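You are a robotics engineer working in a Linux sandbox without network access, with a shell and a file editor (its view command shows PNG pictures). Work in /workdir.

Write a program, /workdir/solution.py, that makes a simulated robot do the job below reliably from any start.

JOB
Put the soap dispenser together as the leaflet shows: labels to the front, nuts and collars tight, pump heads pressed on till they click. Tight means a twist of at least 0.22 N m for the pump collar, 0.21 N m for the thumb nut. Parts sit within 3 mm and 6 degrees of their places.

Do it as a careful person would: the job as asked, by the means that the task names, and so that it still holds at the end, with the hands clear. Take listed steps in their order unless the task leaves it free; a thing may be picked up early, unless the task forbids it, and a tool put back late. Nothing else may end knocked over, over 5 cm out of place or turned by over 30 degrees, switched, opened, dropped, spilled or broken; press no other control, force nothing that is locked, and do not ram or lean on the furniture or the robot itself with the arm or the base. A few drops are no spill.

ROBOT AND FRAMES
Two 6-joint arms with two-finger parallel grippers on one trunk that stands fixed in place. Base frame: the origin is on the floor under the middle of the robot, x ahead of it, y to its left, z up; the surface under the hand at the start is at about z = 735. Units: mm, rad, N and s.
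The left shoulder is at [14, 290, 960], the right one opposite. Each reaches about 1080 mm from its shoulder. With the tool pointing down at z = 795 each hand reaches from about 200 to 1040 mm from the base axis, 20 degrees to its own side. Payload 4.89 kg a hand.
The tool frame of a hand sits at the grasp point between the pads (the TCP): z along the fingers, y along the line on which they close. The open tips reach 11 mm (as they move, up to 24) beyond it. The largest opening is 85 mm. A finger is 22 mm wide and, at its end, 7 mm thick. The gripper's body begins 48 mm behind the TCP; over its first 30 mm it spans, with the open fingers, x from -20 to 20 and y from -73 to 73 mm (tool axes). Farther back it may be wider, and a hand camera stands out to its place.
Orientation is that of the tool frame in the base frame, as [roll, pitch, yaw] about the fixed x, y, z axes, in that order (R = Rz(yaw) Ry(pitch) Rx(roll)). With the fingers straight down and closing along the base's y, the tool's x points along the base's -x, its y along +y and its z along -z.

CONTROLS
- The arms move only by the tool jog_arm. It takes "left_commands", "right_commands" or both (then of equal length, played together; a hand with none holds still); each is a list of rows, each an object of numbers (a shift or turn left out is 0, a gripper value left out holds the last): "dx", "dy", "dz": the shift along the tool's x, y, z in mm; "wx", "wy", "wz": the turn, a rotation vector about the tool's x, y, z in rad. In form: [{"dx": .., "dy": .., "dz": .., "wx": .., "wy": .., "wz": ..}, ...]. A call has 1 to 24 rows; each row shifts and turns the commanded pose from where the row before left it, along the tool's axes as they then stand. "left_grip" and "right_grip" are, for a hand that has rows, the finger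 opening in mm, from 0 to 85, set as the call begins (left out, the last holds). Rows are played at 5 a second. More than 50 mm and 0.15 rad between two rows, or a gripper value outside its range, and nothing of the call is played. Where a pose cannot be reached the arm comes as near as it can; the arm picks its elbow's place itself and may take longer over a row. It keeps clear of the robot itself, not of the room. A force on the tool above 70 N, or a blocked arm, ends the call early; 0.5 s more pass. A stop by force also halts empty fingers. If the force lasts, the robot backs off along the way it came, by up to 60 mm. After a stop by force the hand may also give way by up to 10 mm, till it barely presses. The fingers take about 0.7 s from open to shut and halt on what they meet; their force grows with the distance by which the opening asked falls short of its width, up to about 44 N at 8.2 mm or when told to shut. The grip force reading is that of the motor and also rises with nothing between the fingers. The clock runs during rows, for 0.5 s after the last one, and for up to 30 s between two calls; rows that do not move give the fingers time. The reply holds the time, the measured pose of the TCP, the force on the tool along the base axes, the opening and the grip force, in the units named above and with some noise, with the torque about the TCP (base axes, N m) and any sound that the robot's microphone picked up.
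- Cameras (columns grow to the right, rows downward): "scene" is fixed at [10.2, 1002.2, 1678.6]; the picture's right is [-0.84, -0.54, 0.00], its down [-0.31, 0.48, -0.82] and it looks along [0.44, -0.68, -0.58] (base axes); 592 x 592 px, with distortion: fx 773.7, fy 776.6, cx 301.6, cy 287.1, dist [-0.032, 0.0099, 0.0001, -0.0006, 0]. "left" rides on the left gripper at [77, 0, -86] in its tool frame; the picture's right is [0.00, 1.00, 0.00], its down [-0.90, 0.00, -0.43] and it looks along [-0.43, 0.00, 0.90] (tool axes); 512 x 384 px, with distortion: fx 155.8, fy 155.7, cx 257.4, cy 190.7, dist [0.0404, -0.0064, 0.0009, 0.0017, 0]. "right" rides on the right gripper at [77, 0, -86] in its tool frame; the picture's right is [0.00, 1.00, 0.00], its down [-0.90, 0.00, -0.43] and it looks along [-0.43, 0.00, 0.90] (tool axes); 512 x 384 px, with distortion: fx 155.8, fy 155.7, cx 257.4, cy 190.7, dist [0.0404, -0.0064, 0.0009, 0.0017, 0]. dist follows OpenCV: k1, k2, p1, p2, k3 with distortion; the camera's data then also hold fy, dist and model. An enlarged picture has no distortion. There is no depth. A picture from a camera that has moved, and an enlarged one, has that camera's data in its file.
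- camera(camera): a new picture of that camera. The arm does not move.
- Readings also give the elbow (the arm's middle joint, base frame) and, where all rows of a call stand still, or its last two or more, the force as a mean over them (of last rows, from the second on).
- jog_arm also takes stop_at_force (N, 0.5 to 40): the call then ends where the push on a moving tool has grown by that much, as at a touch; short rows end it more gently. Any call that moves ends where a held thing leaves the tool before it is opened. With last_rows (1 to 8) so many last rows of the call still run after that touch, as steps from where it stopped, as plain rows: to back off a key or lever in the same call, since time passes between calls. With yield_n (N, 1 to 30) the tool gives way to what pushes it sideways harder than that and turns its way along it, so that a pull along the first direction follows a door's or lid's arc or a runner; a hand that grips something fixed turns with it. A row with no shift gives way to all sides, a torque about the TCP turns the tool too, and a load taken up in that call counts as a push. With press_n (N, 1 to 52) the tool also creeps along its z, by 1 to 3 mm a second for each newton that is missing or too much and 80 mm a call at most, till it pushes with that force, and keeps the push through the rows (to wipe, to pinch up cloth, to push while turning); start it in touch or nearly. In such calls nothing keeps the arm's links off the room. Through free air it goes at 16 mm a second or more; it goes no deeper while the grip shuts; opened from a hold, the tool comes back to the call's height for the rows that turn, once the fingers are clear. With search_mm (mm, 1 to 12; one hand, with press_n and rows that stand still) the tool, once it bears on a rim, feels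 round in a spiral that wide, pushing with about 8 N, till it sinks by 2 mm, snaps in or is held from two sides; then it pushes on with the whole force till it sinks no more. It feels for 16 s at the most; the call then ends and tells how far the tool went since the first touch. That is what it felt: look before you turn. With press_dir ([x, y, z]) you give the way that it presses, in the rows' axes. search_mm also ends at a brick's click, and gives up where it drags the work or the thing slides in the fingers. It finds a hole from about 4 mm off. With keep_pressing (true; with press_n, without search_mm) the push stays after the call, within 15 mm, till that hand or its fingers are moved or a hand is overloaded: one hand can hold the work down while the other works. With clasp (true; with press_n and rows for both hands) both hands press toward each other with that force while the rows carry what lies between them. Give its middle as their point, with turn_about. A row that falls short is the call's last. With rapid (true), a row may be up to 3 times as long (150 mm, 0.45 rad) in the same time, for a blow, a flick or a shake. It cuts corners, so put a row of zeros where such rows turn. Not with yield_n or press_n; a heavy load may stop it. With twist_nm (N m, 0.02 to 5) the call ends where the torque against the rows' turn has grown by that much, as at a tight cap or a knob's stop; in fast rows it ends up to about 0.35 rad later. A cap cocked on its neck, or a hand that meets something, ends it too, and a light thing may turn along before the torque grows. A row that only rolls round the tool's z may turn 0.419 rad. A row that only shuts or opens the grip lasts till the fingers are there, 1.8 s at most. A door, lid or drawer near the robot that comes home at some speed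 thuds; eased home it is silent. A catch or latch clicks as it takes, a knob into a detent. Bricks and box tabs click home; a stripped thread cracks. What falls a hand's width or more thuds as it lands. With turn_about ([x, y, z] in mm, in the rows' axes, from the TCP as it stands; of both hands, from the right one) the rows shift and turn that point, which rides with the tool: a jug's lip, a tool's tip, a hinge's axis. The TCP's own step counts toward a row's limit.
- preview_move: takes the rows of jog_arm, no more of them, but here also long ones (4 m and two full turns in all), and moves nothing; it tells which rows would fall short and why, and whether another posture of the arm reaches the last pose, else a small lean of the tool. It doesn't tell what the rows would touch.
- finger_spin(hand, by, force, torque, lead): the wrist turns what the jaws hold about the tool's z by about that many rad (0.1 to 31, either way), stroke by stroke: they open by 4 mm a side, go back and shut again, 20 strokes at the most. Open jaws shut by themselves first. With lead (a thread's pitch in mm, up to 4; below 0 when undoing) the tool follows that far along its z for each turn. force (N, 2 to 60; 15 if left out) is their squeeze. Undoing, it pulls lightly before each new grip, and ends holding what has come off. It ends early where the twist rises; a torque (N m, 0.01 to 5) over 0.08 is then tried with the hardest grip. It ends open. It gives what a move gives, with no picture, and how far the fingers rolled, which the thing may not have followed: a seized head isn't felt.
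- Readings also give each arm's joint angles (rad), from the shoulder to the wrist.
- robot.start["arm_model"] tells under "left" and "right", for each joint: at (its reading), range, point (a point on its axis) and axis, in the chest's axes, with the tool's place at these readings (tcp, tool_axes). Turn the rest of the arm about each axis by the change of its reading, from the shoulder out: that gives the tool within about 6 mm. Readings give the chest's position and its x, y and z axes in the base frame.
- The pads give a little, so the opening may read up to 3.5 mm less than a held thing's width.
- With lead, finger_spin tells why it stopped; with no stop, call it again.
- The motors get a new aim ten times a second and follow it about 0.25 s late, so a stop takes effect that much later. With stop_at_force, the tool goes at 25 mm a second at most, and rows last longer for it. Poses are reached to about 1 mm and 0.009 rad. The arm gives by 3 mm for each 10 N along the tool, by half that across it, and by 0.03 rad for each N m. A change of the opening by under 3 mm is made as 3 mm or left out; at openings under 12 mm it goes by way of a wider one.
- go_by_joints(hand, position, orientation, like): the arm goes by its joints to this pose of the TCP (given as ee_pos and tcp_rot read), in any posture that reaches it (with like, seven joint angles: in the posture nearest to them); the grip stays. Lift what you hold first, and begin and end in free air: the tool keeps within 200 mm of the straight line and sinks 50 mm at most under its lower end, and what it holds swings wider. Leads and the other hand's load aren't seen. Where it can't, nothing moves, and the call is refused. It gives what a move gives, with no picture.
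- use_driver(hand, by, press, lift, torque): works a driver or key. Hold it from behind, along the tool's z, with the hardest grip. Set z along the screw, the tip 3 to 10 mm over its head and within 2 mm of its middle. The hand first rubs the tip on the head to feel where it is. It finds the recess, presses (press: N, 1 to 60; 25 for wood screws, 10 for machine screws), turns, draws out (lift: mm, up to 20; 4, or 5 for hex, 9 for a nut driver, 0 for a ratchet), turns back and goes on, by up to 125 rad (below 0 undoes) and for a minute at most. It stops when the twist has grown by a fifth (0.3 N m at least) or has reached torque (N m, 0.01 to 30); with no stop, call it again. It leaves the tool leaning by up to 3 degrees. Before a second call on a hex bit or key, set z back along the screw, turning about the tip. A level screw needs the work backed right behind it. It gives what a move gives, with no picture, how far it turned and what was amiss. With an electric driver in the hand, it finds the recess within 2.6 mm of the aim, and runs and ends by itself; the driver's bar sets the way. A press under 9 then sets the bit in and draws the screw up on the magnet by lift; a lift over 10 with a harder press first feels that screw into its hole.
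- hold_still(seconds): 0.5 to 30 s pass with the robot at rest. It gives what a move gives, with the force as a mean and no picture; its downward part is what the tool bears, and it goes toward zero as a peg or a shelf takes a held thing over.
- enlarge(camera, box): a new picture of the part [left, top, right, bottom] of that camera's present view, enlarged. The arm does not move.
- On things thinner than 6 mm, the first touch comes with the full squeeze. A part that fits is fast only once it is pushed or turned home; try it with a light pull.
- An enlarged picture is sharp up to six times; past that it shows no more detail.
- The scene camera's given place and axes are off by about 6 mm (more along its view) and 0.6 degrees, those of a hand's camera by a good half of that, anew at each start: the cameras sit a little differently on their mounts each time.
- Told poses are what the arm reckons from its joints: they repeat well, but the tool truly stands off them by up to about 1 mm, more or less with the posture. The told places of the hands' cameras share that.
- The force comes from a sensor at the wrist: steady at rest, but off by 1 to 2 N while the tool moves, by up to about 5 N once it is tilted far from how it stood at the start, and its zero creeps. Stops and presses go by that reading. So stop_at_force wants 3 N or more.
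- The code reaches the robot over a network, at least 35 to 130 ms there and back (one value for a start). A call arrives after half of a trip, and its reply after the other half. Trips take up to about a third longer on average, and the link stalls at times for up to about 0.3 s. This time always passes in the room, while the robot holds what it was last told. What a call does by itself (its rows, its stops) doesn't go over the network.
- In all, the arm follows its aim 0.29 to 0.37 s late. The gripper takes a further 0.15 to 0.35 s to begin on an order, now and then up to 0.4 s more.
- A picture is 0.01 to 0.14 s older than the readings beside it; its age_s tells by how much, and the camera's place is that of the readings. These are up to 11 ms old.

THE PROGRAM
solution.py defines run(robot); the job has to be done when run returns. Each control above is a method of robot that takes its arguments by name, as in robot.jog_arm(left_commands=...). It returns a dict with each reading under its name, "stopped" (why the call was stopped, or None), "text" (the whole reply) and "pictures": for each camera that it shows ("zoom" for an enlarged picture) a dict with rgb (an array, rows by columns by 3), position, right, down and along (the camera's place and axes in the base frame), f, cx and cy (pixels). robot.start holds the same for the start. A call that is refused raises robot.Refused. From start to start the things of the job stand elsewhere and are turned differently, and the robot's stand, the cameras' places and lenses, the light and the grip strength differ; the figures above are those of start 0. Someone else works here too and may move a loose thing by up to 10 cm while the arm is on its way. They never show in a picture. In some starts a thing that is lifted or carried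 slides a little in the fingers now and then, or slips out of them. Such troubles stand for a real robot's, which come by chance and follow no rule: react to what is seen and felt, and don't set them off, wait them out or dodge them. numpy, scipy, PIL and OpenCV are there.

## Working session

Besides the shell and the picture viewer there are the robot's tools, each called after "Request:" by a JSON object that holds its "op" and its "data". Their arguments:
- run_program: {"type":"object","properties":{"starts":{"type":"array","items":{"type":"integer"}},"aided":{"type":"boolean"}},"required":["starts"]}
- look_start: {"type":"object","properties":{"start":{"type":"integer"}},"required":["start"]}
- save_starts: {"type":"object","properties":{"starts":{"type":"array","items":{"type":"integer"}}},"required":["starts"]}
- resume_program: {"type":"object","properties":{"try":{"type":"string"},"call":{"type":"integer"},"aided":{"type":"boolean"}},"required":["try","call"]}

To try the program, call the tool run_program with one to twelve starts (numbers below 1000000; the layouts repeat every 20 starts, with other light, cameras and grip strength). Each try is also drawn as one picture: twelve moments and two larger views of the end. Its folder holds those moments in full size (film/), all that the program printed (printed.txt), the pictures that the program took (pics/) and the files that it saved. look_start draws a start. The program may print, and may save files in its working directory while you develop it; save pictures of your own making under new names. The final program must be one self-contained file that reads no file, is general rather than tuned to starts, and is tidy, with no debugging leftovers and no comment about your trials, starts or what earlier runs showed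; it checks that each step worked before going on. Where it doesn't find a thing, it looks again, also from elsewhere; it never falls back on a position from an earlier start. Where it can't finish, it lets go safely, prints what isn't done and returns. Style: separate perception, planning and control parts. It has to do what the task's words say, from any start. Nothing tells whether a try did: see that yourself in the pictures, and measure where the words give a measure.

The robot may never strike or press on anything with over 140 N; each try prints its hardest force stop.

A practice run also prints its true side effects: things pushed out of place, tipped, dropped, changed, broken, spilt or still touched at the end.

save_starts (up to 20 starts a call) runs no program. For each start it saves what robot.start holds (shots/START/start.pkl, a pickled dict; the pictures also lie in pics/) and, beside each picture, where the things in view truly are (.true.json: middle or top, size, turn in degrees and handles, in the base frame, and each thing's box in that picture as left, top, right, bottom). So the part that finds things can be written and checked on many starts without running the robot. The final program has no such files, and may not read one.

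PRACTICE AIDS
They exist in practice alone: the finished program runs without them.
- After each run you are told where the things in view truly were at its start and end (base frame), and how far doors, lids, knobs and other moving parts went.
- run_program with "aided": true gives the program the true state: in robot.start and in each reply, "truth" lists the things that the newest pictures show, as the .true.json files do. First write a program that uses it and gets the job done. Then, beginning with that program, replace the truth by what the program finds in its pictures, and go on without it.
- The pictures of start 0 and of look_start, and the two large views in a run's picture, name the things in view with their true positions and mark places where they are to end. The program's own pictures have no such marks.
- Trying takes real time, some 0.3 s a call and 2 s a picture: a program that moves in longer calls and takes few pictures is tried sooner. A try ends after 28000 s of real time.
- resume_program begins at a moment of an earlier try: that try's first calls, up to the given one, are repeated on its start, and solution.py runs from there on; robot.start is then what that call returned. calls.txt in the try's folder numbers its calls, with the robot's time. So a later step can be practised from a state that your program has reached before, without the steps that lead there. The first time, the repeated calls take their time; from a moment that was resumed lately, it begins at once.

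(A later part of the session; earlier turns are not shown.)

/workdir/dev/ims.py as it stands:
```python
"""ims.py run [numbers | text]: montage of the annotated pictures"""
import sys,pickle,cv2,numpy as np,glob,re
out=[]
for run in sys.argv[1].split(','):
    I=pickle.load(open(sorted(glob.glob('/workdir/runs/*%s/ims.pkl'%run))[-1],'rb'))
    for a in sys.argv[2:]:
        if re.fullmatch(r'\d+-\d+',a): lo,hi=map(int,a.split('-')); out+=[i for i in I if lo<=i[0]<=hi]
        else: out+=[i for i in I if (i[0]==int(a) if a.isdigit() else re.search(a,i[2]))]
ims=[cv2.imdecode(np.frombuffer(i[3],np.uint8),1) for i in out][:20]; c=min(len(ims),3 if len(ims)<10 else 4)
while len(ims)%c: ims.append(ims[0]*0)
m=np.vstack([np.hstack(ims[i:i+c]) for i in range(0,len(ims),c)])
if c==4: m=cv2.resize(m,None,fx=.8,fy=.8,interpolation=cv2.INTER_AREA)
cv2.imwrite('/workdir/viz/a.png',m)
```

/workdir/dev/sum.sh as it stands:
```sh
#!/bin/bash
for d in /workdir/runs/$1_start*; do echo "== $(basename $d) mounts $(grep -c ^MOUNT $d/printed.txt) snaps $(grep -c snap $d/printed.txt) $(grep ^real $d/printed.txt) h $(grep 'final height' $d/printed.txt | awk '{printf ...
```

```bash
cd /workdir && for s in 201 207; do n=$(grep -n "^MOUNT.*pump head', (0," runs/027_start$s/printed.txt | cut -d: -f1); sed -n "$((n-9)),$((n+40))p" runs/027_start$s/printed.txt | awk '/^PICK/{c++} c<2' | cut -c1-175; echo; done
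```

```text
PICK #668 pump head right w26 tilt 0 real 1661
    #669 t1189 r n24 {'grip': 38.0} p[755.2, -282.5, 1017.1] F[-0.1, 0.1, 0.6] Mz-0.02 w38.4 g0  
    #670 t1191 r n4 {'grip': 38.0} p[755.4, -281.5, 825.9] F[-0.6, -0.2, 0.5] Mz0.01 w38.4 g0  
  near pump head [138] score 0.76 (755.1 -282.2 747.0 yaw -90.1 tilt 0.0) moved [-0.43 -0.17 -0.  ] 0.3 TRUE d[ 0.21  0.14 -0.5 ] yaw -90.0 tilt 0
    #672 t1192 r n2  p[754.8, -281.9, 815.6] F[-0.3, -0.5, 0.6] Mz0.01 w38.4 g0  
    #673 t1193 r n1  p[756.0, -281.7, 816.8] F[-0.3, -0.1, 0.5] Mz0.00 w38.4 g0  
    #674 t1196 r n9 {'force': 8} p[755.7, -281.4, 777.4] F[-0.3, -0.5, 0.5] Mz0.03 w38.4 g0  
    #675 t1198 r n1 {'grip': 16.0} p[755.6, -281.4, 777.4] F[-0.3, -0.8, 0.6] Mz0.02 w25.5 g40  
    #676 t1199 r n2  p[755.6, -281.4, 804.6] F[-0.4, -0.1, 0.0] Mz-0.02 w25.5 g40  
MOUNT #676 ('pump head', (0, 0, 169)) (745.0 29.1 916.0 yaw 91.4 tilt 0.0) real 1676
    #677 t1204 r n24  p[746.7, -39.1, 1008.4] F[-0.3, -0.6, 0.3] Mz0.01 w25.5 g40  
    #678 t1206 r n6  p[743.8, 29.1, 1009.5] F[-0.6, -0.2, 0.1] Mz0.00 w25.3 g39  
  inhand pump head 139 score 0.44 was 0.22 [ 0.    0.01 -0.8 ] TRUE d[ 0.8   2.33 -0.65] yaw 99.0 tilt 1
  near stand [140, 141] score 0.60 (744.9 27.5 747.0 yaw 91.3 tilt 0.0) moved [-0.27 -0.31 -0.  ] 0.1 TRUE d[ 0.13  0.39 -0.02] yaw 92.0 tilt 0
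  near dip pump [142] score 0.69 (745.2 28.1 773.5 yaw -58.7 tilt 0.0) moved [ 0.45 -0.64  0.  ] 0.0 TRUE d[-0.21 -0.14  0.48] yaw -59.0 tilt 0
    #682 t1210 r n1  p[744.1, 27.8, 1009.1] F[-0.4, -0.9, 0.1] Mz0.01 w25.3 g39  
    #683 t1211 r n4  p[744.3, 27.9, 963.0] F[-0.3, -0.4, 0.2] Mz0.01 w25.3 g40  
    #684 t1212 r n1  p[745.4, 28.1, 962.8] F[-0.7, -0.4, 0.7] Mz0.01 w25.3 g40  
    #685 t1214 r n6 {'force': 15} p[745.4, 28.2, 951.8] F[-1.5, -0.9, 10.2] Mz0.03 w25.3 g39  
    #686 t1215 r n2  p[745.4, 28.3, 951.0] F[-2.7, -1.5, 13.9] Mz0.03 w25.3 g40  
    #687 t1216 r n2  p[745.5, 28.3, 950.5] F[-2.6, -1.9, 16.8] Mz0.02 w25.3 g41  
    #688 t1217 r n2  p[745.4, 28.3, 949.9] F[-3.1, -1.6, 18.5] Mz0.03 w25.3 g40  
    #689 t1218 r n2  p[745.5, 28.4, 946.5] F[-2.4, -1.2, 15.1] Mz0.01 w25.3 g40  ['heard: snap']
    #690 t1219 r n1  p[744.7, 28.3, 946.6] F[0.0, -0.1, 1.3] Mz0.01 w25.3 g39  
    #691 t1220 r n1 {'grip': 38.0} p[744.9, 28.3, 946.6] F[-0.2, -0.2, 0.3] Mz0.02 w38.0 g0  
    #692 t1222 r n3  p[744.8, 28.4, 997.3] F[-0.5, -0.5, 0.2] Mz0.00 w38.0 g0  
  near pump head [143] score 0.52 (745.5 28.1 916.0 yaw 92.6 tilt 0.0) moved [ 0.27 -0.02 -0.  ] 1.3 TRUE d[0.21 2.16 0.48] yaw 99.0 tilt 1

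  near pump head [137] score 0.72 (702.3 53.5 916.0 yaw -91.1 tilt 0.0) moved [ 0.35  0.24 -0.  ] 0.3 TRUE d[ 0.05  0.22 -0.49] yaw -91.0 tilt 0
PICK #624 pump head right w26 tilt 0 real 1575
    #625 t1109 r n13 {'grip': 38.0} p[644.1, -324.6, 827.7] F[0.2, 0.4, 0.9] Mz0.05 w38.1 g0  
  near pump head [138] score 0.85 (644.5 -324.7 747.0 yaw -91.1 tilt 0.0) moved [-0.63  0.04 -0.  ] 0.1 TRUE d[ 0.78  0.37 -0.5 ] yaw -91.0 tilt 0
    #627 t1110 r n2  p[644.2, -324.8, 817.7] F[0.8, 0.3, 0.2] Mz0.03 w38.1 g0  
    #628 t1111 r n1  p[644.4, -324.7, 816.5] F[0.8, 0.4, 0.4] Mz0.01 w38.1 g0  
    #629 t1114 r n9 {'force': 8} p[644.7, -324.8, 777.1] F[0.8, 0.3, 1.0] Mz0.04 w38.1 g0  
    #630 t1115 r n1 {'grip': 16.0} p[644.7, -324.9, 777.2] F[1.1, -0.1, 1.5] Mz0.04 w25.5 g35  
    #631 t1116 r n2  p[643.7, -323.9, 803.7] F[0.7, -0.2, -0.1] Mz0.03 w25.5 g34  
MOUNT #631 ('pump head', (0, 0, 169)) (701.0 -23.1 916.0 yaw -91.2 tilt 0.0) real 1584
    #632 t1120 r n16  p[700.2, -22.4, 1008.6] F[1.2, 0.3, 0.1] Mz0.03 w25.5 g35  
  inhand pump head 139 score 0.73 was 0.73 [0. 0. 0.] TRUE d[0.08 0.06 0.15] yaw -91.0 tilt 0
  near stand [140, 141] score 0.58 (700.6 -24.8 747.0 yaw -91.3 tilt 0.0) moved [ 0.13 -0.48  0.  ] 0.1 TRUE d[ 0.36 -0.32  0.01] yaw -91.0 tilt 0
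  near dip pump [142] score 0.60 (700.8 -25.0 773.5 yaw -61.2 tilt 0.0) moved [-0.4  -1.44  0.  ] 0.0 TRUE d[0.23 0.04 0.51] yaw -62.0 tilt 0
    #636 t1123 r n1  p[700.5, -25.2, 1008.6] F[0.9, 0.8, 0.1] Mz0.02 w25.5 g36  
    #637 t1125 r n4  p[700.3, -25.2, 962.6] F[0.6, 0.1, 1.0] Mz0.05 w25.5 g35  
    #638 t1126 r n1  p[700.3, -25.2, 962.8] F[0.6, 0.6, 0.7] Mz0.06 w25.5 g35  
    #639 t1128 r n6 {'force': 15} p[701.2, -24.9, 955.9] F[0.6, -0.1, 1.7] Mz0.04 w25.5 g35 STOP the force on the tool changed by as much as was as 
    #640 t1129 r n2  p[700.8, -25.0, 957.0] F[0.6, 0.5, 0.5] Mz0.03 w25.5 g36  
    #641 t1130 r n4 {'force': 18} p[701.2, -25.0, 955.4] F[0.6, 0.4, 1.0] Mz0.04 w25.5 g35 STOP the force on the tool changed by as much as was as 
    #642 t1131 r n2  p[699.8, -24.7, 957.1] F[0.8, 0.8, 0.3] Mz0.03 w25.5 g35  
    #643 t1133 r n4 {'force': 18} p[700.4, -24.7, 950.8] F[0.8, 0.6, 11.1] Mz0.04 w25.5 g35  
    #644 t1134 r n2  p[700.4, -24.8, 949.8] F[1.0, 0.4, 14.7] Mz0.03 w25.5 g36  
    #645 t1135 r n2  p[700.3, -24.9, 947.2] F[0.8, 0.8, 13.7] Mz0.03 w25.5 g35  ['heard: snap']
    #646 t1136 r n1  p[700.4, -24.9, 947.3] F[1.0, 0.8, 1.5] Mz0.04 w25.5 g35  
    #647 t1137 r n1 {'grip': 38.0} p[700.4, -24.9, 947.2] F[0.7, 0.5, 0.9] Mz0.04 w38.1 g0  
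    #648 t1138 r n3  p[699.8, -25.3, 997.2] F[1.1, 0.5, -0.1] Mz0.03 w38.1 g0  
  near pump head [143] score 0.76 (700.7 -24.4 916.0 yaw -91.6 tilt 0.0) moved [-0.02  0.68  0.  ] 0.3 TRUE d[-0.42 -0.04  1.51] yaw -91.0 tilt 1
```

```bash
cd /workdir && sed -n 200,363p src/30_vision.py; python3 dev/ims.py 027_start201 138 139 143 137 149 145
```

```text
def certainty(views, body, covers, blur=0.3):
    """The score of a body that several views have to show, and whose colour has to fill its outline."""
    filled = [np.ones(1)]
    for view in views:
        points, outward, _ = view.outline(body, covers)
        if body.tint and len(points):
            filled.append(view.tint_at(body.tint, points - 1.5 * outward))
    return score(views, body, covers, min(0.4 * len(views), 1.1), blur) * min(np.concatenate(filled).mean() / 0.7, 1)


def robust_step(rows, offsets, weights, state, freedom):
    """The change of state that best explains the offsets, with little heed to stray ones."""
    step, prior = np.zeros(len(state)), 1 / np.square(freedom)
    for tolerance in np.geomspace(max(np.abs(offsets).max(initial=0), 1.5), 1.5, 6):
        trust = weights / (1 + ((offsets - rows @ step) / tolerance) ** 2) ** 2
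        step = np.linalg.solve(rows.T @ (rows * trust[:, None]) + np.diag(prior),
                               rows.T @ (trust * offsets) - prior * state)
    return step


def twist_rows(points, gains, pivot, axes=AXES):
    return np.hstack([gains @ axes, np.cross(points - pivot, gains) @ axes])


def twisted(body, twist):
    return body.at(shift(twist[:3]) @ turned(body.pose, twist[3:], body.middle))


def refine(views, body, reach, covers=(), freedom=FLAT):
    """The pose, within reach of the body's, at which its outline lies on the edges."""
    state, moved = np.zeros(6), body
    for share in (1, 0.7, 0.5, 0.3, 0.2, 0.15):
        pulls = [view.pulls(moved, covers, share * reach) for view in views]
        points, gains, offsets, weights = (np.concatenate(column) for column in zip(*pulls))
        state += robust_step(twist_rows(points, gains, moved.middle), offsets, weights, state, freedom)
        moved = twisted(body, state)
    return moved.pose


def calibrate(views, body):
    """How the camera sits on its mount, and where the body lies, so that all views agree. Corrects the views."""
    freedom = np.r_[FLAT, 6, 6, 6, 0.008, 0.008, 0.008]
    told, state, moved = [view.pose for view in views], np.zeros(12), body
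    for reach in (14, 11, 8, 6, 4, 3, 2, 1.5, 1, 0.7, 0.5):
        blocks = []
        for view in views:
            points, gains, offsets, weights = view.pulls(moved, (), reach)
            by_mount = -twist_rows(points, gains, origin(view.pose), view.pose[:3, :3])
            blocks.append((np.hstack([twist_rows(points, gains, moved.middle), by_mount]), offsets, weights))
        state += robust_step(*(np.concatenate(column) for column in zip(*blocks)), state, freedom)
        moved, mount = twisted(body, state[:6]), shift(state[6:9]) @ turn(state[9:])
        for view, pose in zip(views, told):
            view.pose = pose @ mount
    return mount, moved


def yaws_of(kind, pose, reach=np.pi):
    """The turns about the vertical that have to be tried to find a part that rests like that."""
    upright = abs(pose[2, 2]) > 0.98
    if upright and not kind.looks_alike:
        return [0.0]
    arms = (kind.shape.points - kind.shape.middle) @ pose[:2, :3].T
    reach = min(reach, np.pi / kind.looks_alike) if upright else reach
    count = int(np.ceil(reach * length(arms).max() / (1.5 * kind.grain)))
    return np.arange(-count, count + 1) * reach / max(count, 1)


def thinned(points, outward, count):
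    some = np.linspace(0, len(points) - 1, min(len(points), count)).astype(int)
    return points[some], outward[some]


def sweep(view, bodies, offsets, grain, covers=None):
    """For each of the bodies, the shift among the offsets at which the picture shows it best."""
    matches = []
    for body in bodies:
        points, outward, _ = view.outline(body, covers)
        if len(points) >= 8:
            scores = view.agreement(*thinned(points, outward, 90), offsets, grain / 2, body.tint)
            matches.append(Match(float(scores.max()), shift(offsets[scores.argmax()]) @ body.pose))
    return matches


def distinct(matches, count, apart):
    """The best few matches that differ from each other."""
    kept = []
    for match in sorted(matches, key=lambda m: -m.score):
        if len(kept) == count:
            break
        if all(length(origin(match.pose - other.pose)) > apart or abs(match.pose - other.pose)[:3, :3].max() > 0.3
               for other in kept):
            kept.append(match)
    return kept


def polish(views, body, matches, grain, covers, count=3, enough=0.3):
    """The best matches, refined and scored afresh, best first."""
    poses = [refine(views, body.at(match.pose), 1.5 * grain, covers) for match in distinct(matches, count, 1.5 * grain)]
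    return distinct([Match(score(views, body.at(pose), covers, enough), pose) for pose in poses], count, grain)


def find_near(views, kind, body, covers, reach, yaw_reach):
    """The best matches for a body that may have slid and turned on what it rests on."""
    tries = [twisted(body, np.r_[0, 0, 0, yaw * Z]) for yaw in yaws_of(kind, body.pose, yaw_reach)]
    offsets = lattice(reach, kind.grain)
    matches = [match for view in views for match in sweep(view, tries, offsets, kind.grain, covers)]
    return polish(views, body, [Match(1, body.pose)] + matches, kind.grain, covers)


def tumble(views, body, turns, reach):
    """For each turn about the body's own axes, the shift in space at which the views show it best."""
    offsets, matches = reach * ball(5), []
    for vector in turns:
        tried = twisted(body, np.r_[0, 0, 0, body.pose[:3, :3] @ vector])
        outlines = [(view, *thinned(*view.outline(tried)[:2], 40)) for view in views]
        scores = sum(view.agreement(*outline, offsets, reach / 7, body.tint) for view, *outline in outlines)
        matches.append(Match(scores.max(), shift(offsets[scores.argmax()]) @ tried.pose))
    return matches


def find_askew(views, kind, body, covers):
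    """Matches, from several views, for a body near its place that may lean on something in any attitude."""
    radius, poses = kind.shape.radius, [body.pose]
    turns = np.pi * ball(7) if kind.looks_alike else lattice(np.pi, 0.15)
    for _, pose in distinct(tumble(views, body, np.vstack([turns, 0.4 * ball(3)]), min(radius, 30)), 8, radius / 3):
        for reach in np.geomspace(min(0.4 * radius, 14), 2 * kind.grain, 3):
            pose = distinct(tumble(views, body.at(pose), reach / radius * ball(2), reach), 1, 0)[0].pose
        poses.append(pose)
    for reach in np.array([3, 2, 1]) * kind.grain:
        poses = [refine(views, body.at(pose), reach, covers, FREE) for pose in poses]
    return [Match(certainty(views, body.at(pose), covers), pose) for pose in poses]


def find_in_hand(view, load, ways):
    """The best match for a held part that may have slid along any of those ways."""
    poses = [shift(distance * way) @ load.pose for way in ways for distance in np.arange(0, 12, 0.4)]
    return distinct([Match(score([view], load.at(pose), (), 0.1), pose) for pose in poses], 1, 0)[0]


def resting(kind, up):
    """The part resting on the plane z = 0 with that own direction up, its bulk over the origin."""
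    pose = swing(unit(np.asarray(up, float)), Z)
    points = apply(pose, kind.shape.points)
    return shift(*-points[:, :2].mean(0), -points[:, 2].min()) @ pose


def candidates(view, kind, body, spots, covers):
    """Rough matches for a body that rests, as it does at the origin, on any of the spots."""
    spots = spots[view.sees(spots + body.middle)]
    if body.tint:
        from_tint = cv2.distanceTransform(1 - view.tinted(body.tint), cv2.DIST_L2, 3)
        columns, rows = view.project(spots + body.middle).astype(int).T
        spots = spots[from_tint[rows, columns] < 0.3 * min(kind.shape.radius, 80) * view.scale(spots)]
    spots = spots[view.sees(spots + body.middle * 1.5, covers)]
    poses = [turn(yaw * Z) @ body.pose for yaw in yaws_of(kind, body.pose)]
    tiles = np.floor(spots[:, :2] / (60 + 0.5 * kind.shape.radius)) @ (1, 1000)
    matches = []
    for tile in np.unique(tiles):
        inside = spots[tiles == tile]
        tries = [body.at(shift(inside.mean(0)) @ pose) for pose in poses]
        matches += distinct(sweep(view, tries, inside - inside.mean(0), kind.grain), 3, 2 * kind.grain)
    return matches
```

View /workdir/viz/a.png

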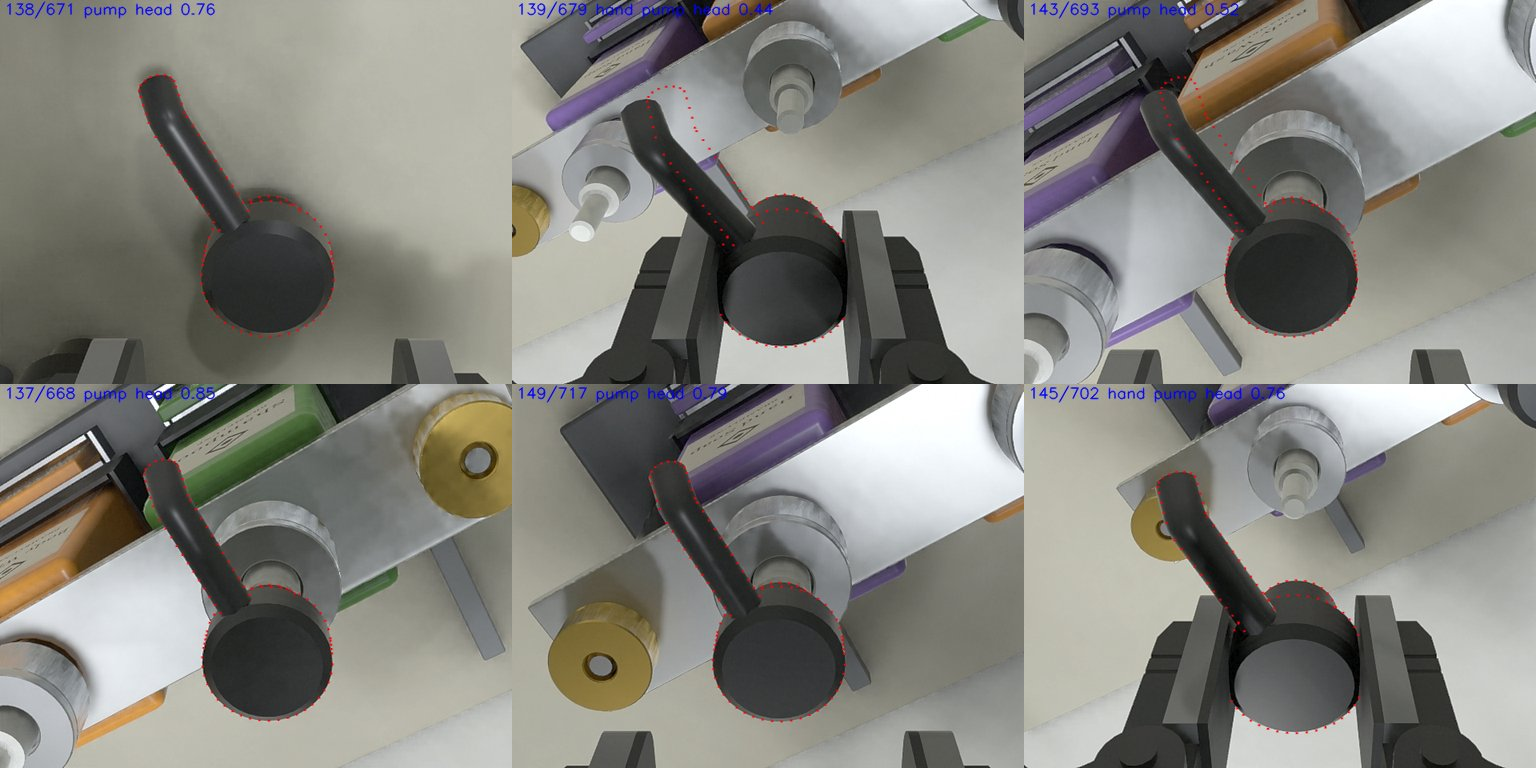

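```bash
cd /workdir && sed -n 205,310p runs/027_start209/printed.txt | cut -c1-150 | awk 'NR<32 || NR>66'
```

```text
    #197 t377 l n2  p[717.4, -29.4, 929.4] F[0.1, 0.2, -0.8] Mz0.00 w23.0 g32  
    #198 t379 l n13 {'force': 9.0} p[717.8, -29.6, 928.1] F[0.4, -0.2, 0.2] Mz0.00 w23.0 g32 STOP the force on the tool changed by as much as was as 
    #199 t380 l n2  p[718.4, -29.0, 929.1] F[-0.5, 0.6, -0.8] Mz0.00 w23.0 g32  
    #200 t381 l n13 {'force': 9.0} p[718.4, -29.5, 928.0] F[-0.5, 0.5, 0.6] Mz0.01 w23.0 g32 STOP the force on the tool changed by as much as was as 
    #201 t382 l n2  p[718.5, -28.0, 929.5] F[-0.5, 0.3, -0.8] Mz0.00 w23.0 g32  
    #202 t384 l n13 {'force': 9.0} p[718.5, -28.3, 928.0] F[0.1, -0.1, -0.4] Mz0.00 w23.0 g32 STOP the force on the tool changed by as much as was as 
    #203 t385 l n2  p[717.9, -27.7, 928.8] F[-0.4, -0.1, -0.9] Mz0.00 w23.0 g32  
    #204 t386 l n13 {'force': 9.0} p[717.9, -27.7, 928.0] F[-0.3, 0.3, 0.4] Mz-0.01 w23.0 g32 STOP the force on the tool changed by as much as was as 
    #205 t387 l n2  p[716.3, -27.5, 929.4] F[-0.5, 0.5, -0.4] Mz0.00 w23.0 g32  
    #206 t388 l n13 {'force': 9.0} p[716.6, -28.2, 928.1] F[-0.4, 0.1, 0.5] Mz0.01 w23.0 g32 STOP the force on the tool changed by as much as was as 
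    #207 t389 l n2  p[715.5, -28.7, 929.5] F[-0.4, 0.5, -0.2] Mz-0.01 w23.0 g31  
    #208 t391 l n13 {'force': 9.0} p[715.9, -28.5, 927.9] F[-0.1, 0.4, 0.1] Mz0.02 w23.0 g31 STOP the force on the tool changed by as much as was as 
    #209 t392 l n2  p[715.9, -30.1, 929.4] F[0.3, 0.0, -0.7] Mz-0.01 w23.0 g32  
    #210 t393 l n13 {'force': 9.0} p[716.6, -29.7, 928.2] F[0.2, 0.5, 0.0] Mz0.00 w23.0 g31 STOP the force on the tool changed by as much as was as 
    #211 t394 l n2  p[717.2, -30.3, 929.2] F[0.1, -0.3, -0.5] Mz0.00 w23.0 g32  
    #212 t396 l n13 {'force': 9.0} p[717.3, -30.6, 928.0] F[-0.3, -0.4, 0.1] Mz0.00 w23.0 g32 STOP the force on the tool changed by as much as was as 
    #213 t396 l n2  p[717.9, -29.6, 928.8] F[0.0, 0.1, -0.4] Mz0.01 w23.0 g32  
    #214 t398 l n13 {'force': 9.0} p[718.1, -29.9, 927.9] F[-0.3, 0.3, 0.1] Mz-0.01 w23.0 g32 STOP the force on the tool changed by as much as was as 
    #215 t399 l n2  p[718.8, -29.2, 928.5] F[-0.3, 0.3, -0.3] Mz0.00 w23.0 g32  
    #216 t400 l n13 {'force': 9.0} p[719.5, -29.2, 927.8] F[-0.5, -0.2, 0.5] Mz0.01 w23.0 g32 STOP the force on the tool changed by as much as was as 
    #217 t401 l n2  p[719.4, -27.7, 928.9] F[-0.4, 0.1, -0.6] Mz0.00 w23.0 g32  
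    #218 t403 l n13 {'force': 9.0} p[719.3, -28.3, 927.9] F[0.1, 0.4, 0.6] Mz0.00 w23.0 g32 STOP the force on the tool changed by as much as was as 
    #219 t404 l n2  p[718.5, -27.4, 929.1] F[-0.1, 0.4, -0.4] Mz-0.02 w23.0 g32  
    #220 t405 l n13 {'force': 9.0} p[718.8, -27.9, 927.9] F[-0.3, 0.1, 0.5] Mz-0.01 w23.0 g32 STOP the force on the tool changed by as much as was as 
    #221 t406 l n2  p[717.4, -26.6, 929.2] F[-0.5, 0.5, -0.4] Mz0.01 w23.0 g32  
    #222 t407 l n13 {'force': 9.0} p[717.5, -26.9, 927.9] F[-0.6, 0.7, 0.8] Mz0.01 w23.0 g32 STOP the force on the tool changed by as much as was as 
    #223 t408 l n2  p[716.6, -27.4, 928.6] F[-0.4, 0.5, -0.9] Mz0.00 w23.0 g32  
    #224 t410 l n13 {'force': 9.0} p[716.6, -27.1, 928.0] F[0.2, -0.2, 0.2] Mz0.00 w23.0 g32 STOP the force on the tool changed by as much as was as 
    #225 t411 l n2  p[715.6, -27.9, 928.9] F[-0.5, 0.4, -0.4] Mz0.01 w23.0 g32  
    #226 t412 l n13 {'force': 9.0} p[716.0, -27.9, 928.0] F[-0.2, 0.0, 0.1] Mz0.01 w23.0 g32 STOP the force on the tool changed by as much as was as 
    #227 t414 l n4  p[717.0, -29.1, 973.8] F[-0.1, 0.1, -0.8] Mz0.00 w23.0 g32  
    #264 t455 l n2  p[718.3, -26.9, 928.9] F[-0.5, -0.1, -1.0] Mz0.00 w23.0 g32  
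    #265 t456 l n13 {'force': 9.0} p[718.0, -27.1, 927.5] F[-0.4, 0.3, 0.4] Mz0.00 w23.0 g32 STOP the force on the tool changed by as much as was as 
    #266 t458 l n2  p[716.5, -27.3, 929.2] F[-0.2, 0.3, -1.0] Mz0.00 w23.0 g32  
    #267 t459 l n13 {'force': 9.0} p[716.6, -27.5, 927.6] F[-0.3, 0.8, 0.4] Mz0.01 w23.0 g32 STOP the force on the tool changed by as much as was as 
    #268 t460 l n2  p[715.4, -27.7, 929.0] F[0.5, 0.5, -0.8] Mz-0.01 w23.0 g32  
    #269 t461 l n13 {'force': 9.0} p[715.9, -27.8, 927.6] F[0.5, 0.5, 0.9] Mz-0.01 w23.0 g31 STOP the force on the tool changed by as much as was as 
    #270 t463 l n4  p[716.8, -29.1, 973.5] F[0.1, -0.1, -0.4] Mz-0.01 w23.0 g32  
Trying again: the purple bottle doesn't go in.
SET_DOWN #270 (419.4 101.6 735.0 yaw -60.0 tilt 0.0) real 749
    #271 t466 l n13  p[418.9, 101.3, 924.0] F[-0.5, 0.8, -0.6] Mz-0.01 w23.0 g32  
  inhand bottle 40 score 0.13 was 0.11 [ 0.   0.  -2.4] TRUE d[-4.29  0.7  -6.07] yaw -60.0 tilt 4
    #273 t467 l n1  p[418.9, 101.3, 924.1] F[-0.3, 1.2, -0.5] Mz-0.01 w23.0 g32  
    #274 t468 l n3  p[418.9, 101.4, 902.1] F[-0.1, 0.2, -0.6] Mz0.02 w23.0 g32  
    #275 t469 l n1  p[419.7, 102.0, 901.9] F[-0.2, 0.3, -0.5] Mz0.01 w23.0 g32  
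    #276 t472 l n13 {'force': 4} p[419.9, 102.1, 878.2] F[0.2, 0.1, 0.2] Mz0.01 w23.0 g32 STOP the force on the tool changed by as much as was as 
    #277 t473 l n1  p[419.8, 102.1, 878.2] F[0.0, -0.1, 0.0] Mz0.00 w23.0 g32  
    #278 t474 l n1 {'grip': 36.0} p[419.8, 102.1, 878.2] F[0.2, 0.1, 0.3] Mz0.01 w36.3 g0  
    #279 t475 l n3  p[419.7, 102.0, 928.7] F[-0.1, -0.1, -0.5] Mz0.00 w36.3 g0  
  near bottle [41] score 0.49 (410.7 104.3 735.0 yaw -59.9 tilt 0.0) moved [-8.71  2.73 -0.  ] 0.1 TRUE d[ 0.3  -0.29 -0.5 ] yaw -60.0 tilt 0
  near bottle [42] score 0.50 (410.6 104.4 735.0 yaw -59.7 tilt 0.0) moved [-0.06  0.15  0.  ] 0.2 TRUE d[ 0.36 -0.44 -0.5 ] yaw -60.0 tilt 0
PICK #281 orange bottle left w54 tilt 45 real 765
    #282 t481 l n16 {'grip': 66.0} p[774.6, 532.8, 800.2] F[-1.2, 1.5, 3.4] Mz-0.03 w66.3 g0  
  near bottle [43] score 0.91 (870.4 463.9 762.0 yaw -125.8 tilt 90.0) moved [-0.47  0.18  0.01] 0.1 TRUE d[ 0.57 -0.82 -0.01] yaw -36.0 tilt 90
    #284 t482 l n2  p[780.1, 528.6, 792.9] F[-1.1, 1.6, 3.0] Mz-0.04 w66.3 g0  
    #285 t483 l n1  p[779.5, 529.7, 792.8] F[-1.1, 1.3, 2.8] Mz-0.03 w66.3 g0  
    #286 t486 l n9 {'force': 8} p[802.1, 513.5, 765.4] F[-1.2, 1.6, 2.4] Mz-0.02 w66.3 g0  
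    #287 t487 l n1 {'grip': 44.0} p[802.1, 513.6, 765.4] F[-0.7, 1.6, 3.2] Mz-0.02 w53.8 g32  
    #288 t489 l n4  p[802.4, 513.4, 810.1] F[-1.1, 1.2, 1.9] Mz-0.03 w53.8 g31  
SET_DOWN #288 (809.4 461.6 735.0 yaw 0.0 tilt 0.0) real 773
    #289 t494 l n22  p[810.2, 464.5, 874.7] F[1.4, 0.9, 1.0] Mz-0.06 w53.8 g31  
  inhand bottle 44 score 0.87 was 0.83 [ 0.01 -0.26 -1.58] TRUE d[-0.26 -0.13 -0.77] yaw -90.0 tilt 0
    #291 t495 l n1  p[810.2, 464.4, 874.6] F[1.4, 1.0, 1.1] Mz-0.06 w53.8 g32  
    #292 t496 l n3  p[810.1, 464.2, 852.7] F[1.4, 0.8, 1.0] Mz-0.03 w53.8 g31  
    #293 t497 l n1  p[809.6, 464.8, 852.9] F[1.3, 1.2, 1.4] Mz-0.02 w53.8 g31  
    #294 t500 l n13 {'force': 4} p[810.0, 464.7, 820.6] F[0.5, 0.4, 1.7] Mz0.04 w53.8 g31 STOP the force on the tool changed by as much as was as 
    #295 t501 l n1  p[810.0, 464.7, 820.6] F[0.4, 0.0, 1.5] Mz0.05 w53.8 g31  
    #296 t502 l n1 {'grip': 66.0} p[810.0, 464.7, 820.6] F[0.7, 0.3, 1.6] Mz0.04 w65.9 g0  
    #297 t504 l n3  p[809.5, 500.8, 855.2] F[0.9, 0.6, 1.0] Mz0.01 w65.9 g0  
  near bottle [45] score 0.65 (810.2 463.0 735.0 yaw 0.0 tilt 0.0) moved [ 0.8  1.4 -0. ] 0.0 TRUE d[-0.2  -0.96 -0.5 ] yaw -90.0 tilt 0
    #299 t508 l n20 {'grip': 85.0} p[754.4, 305.5, 950.3] F[0.4, 0.4, -0.5] Mz0.00 w84.6 g0  
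```

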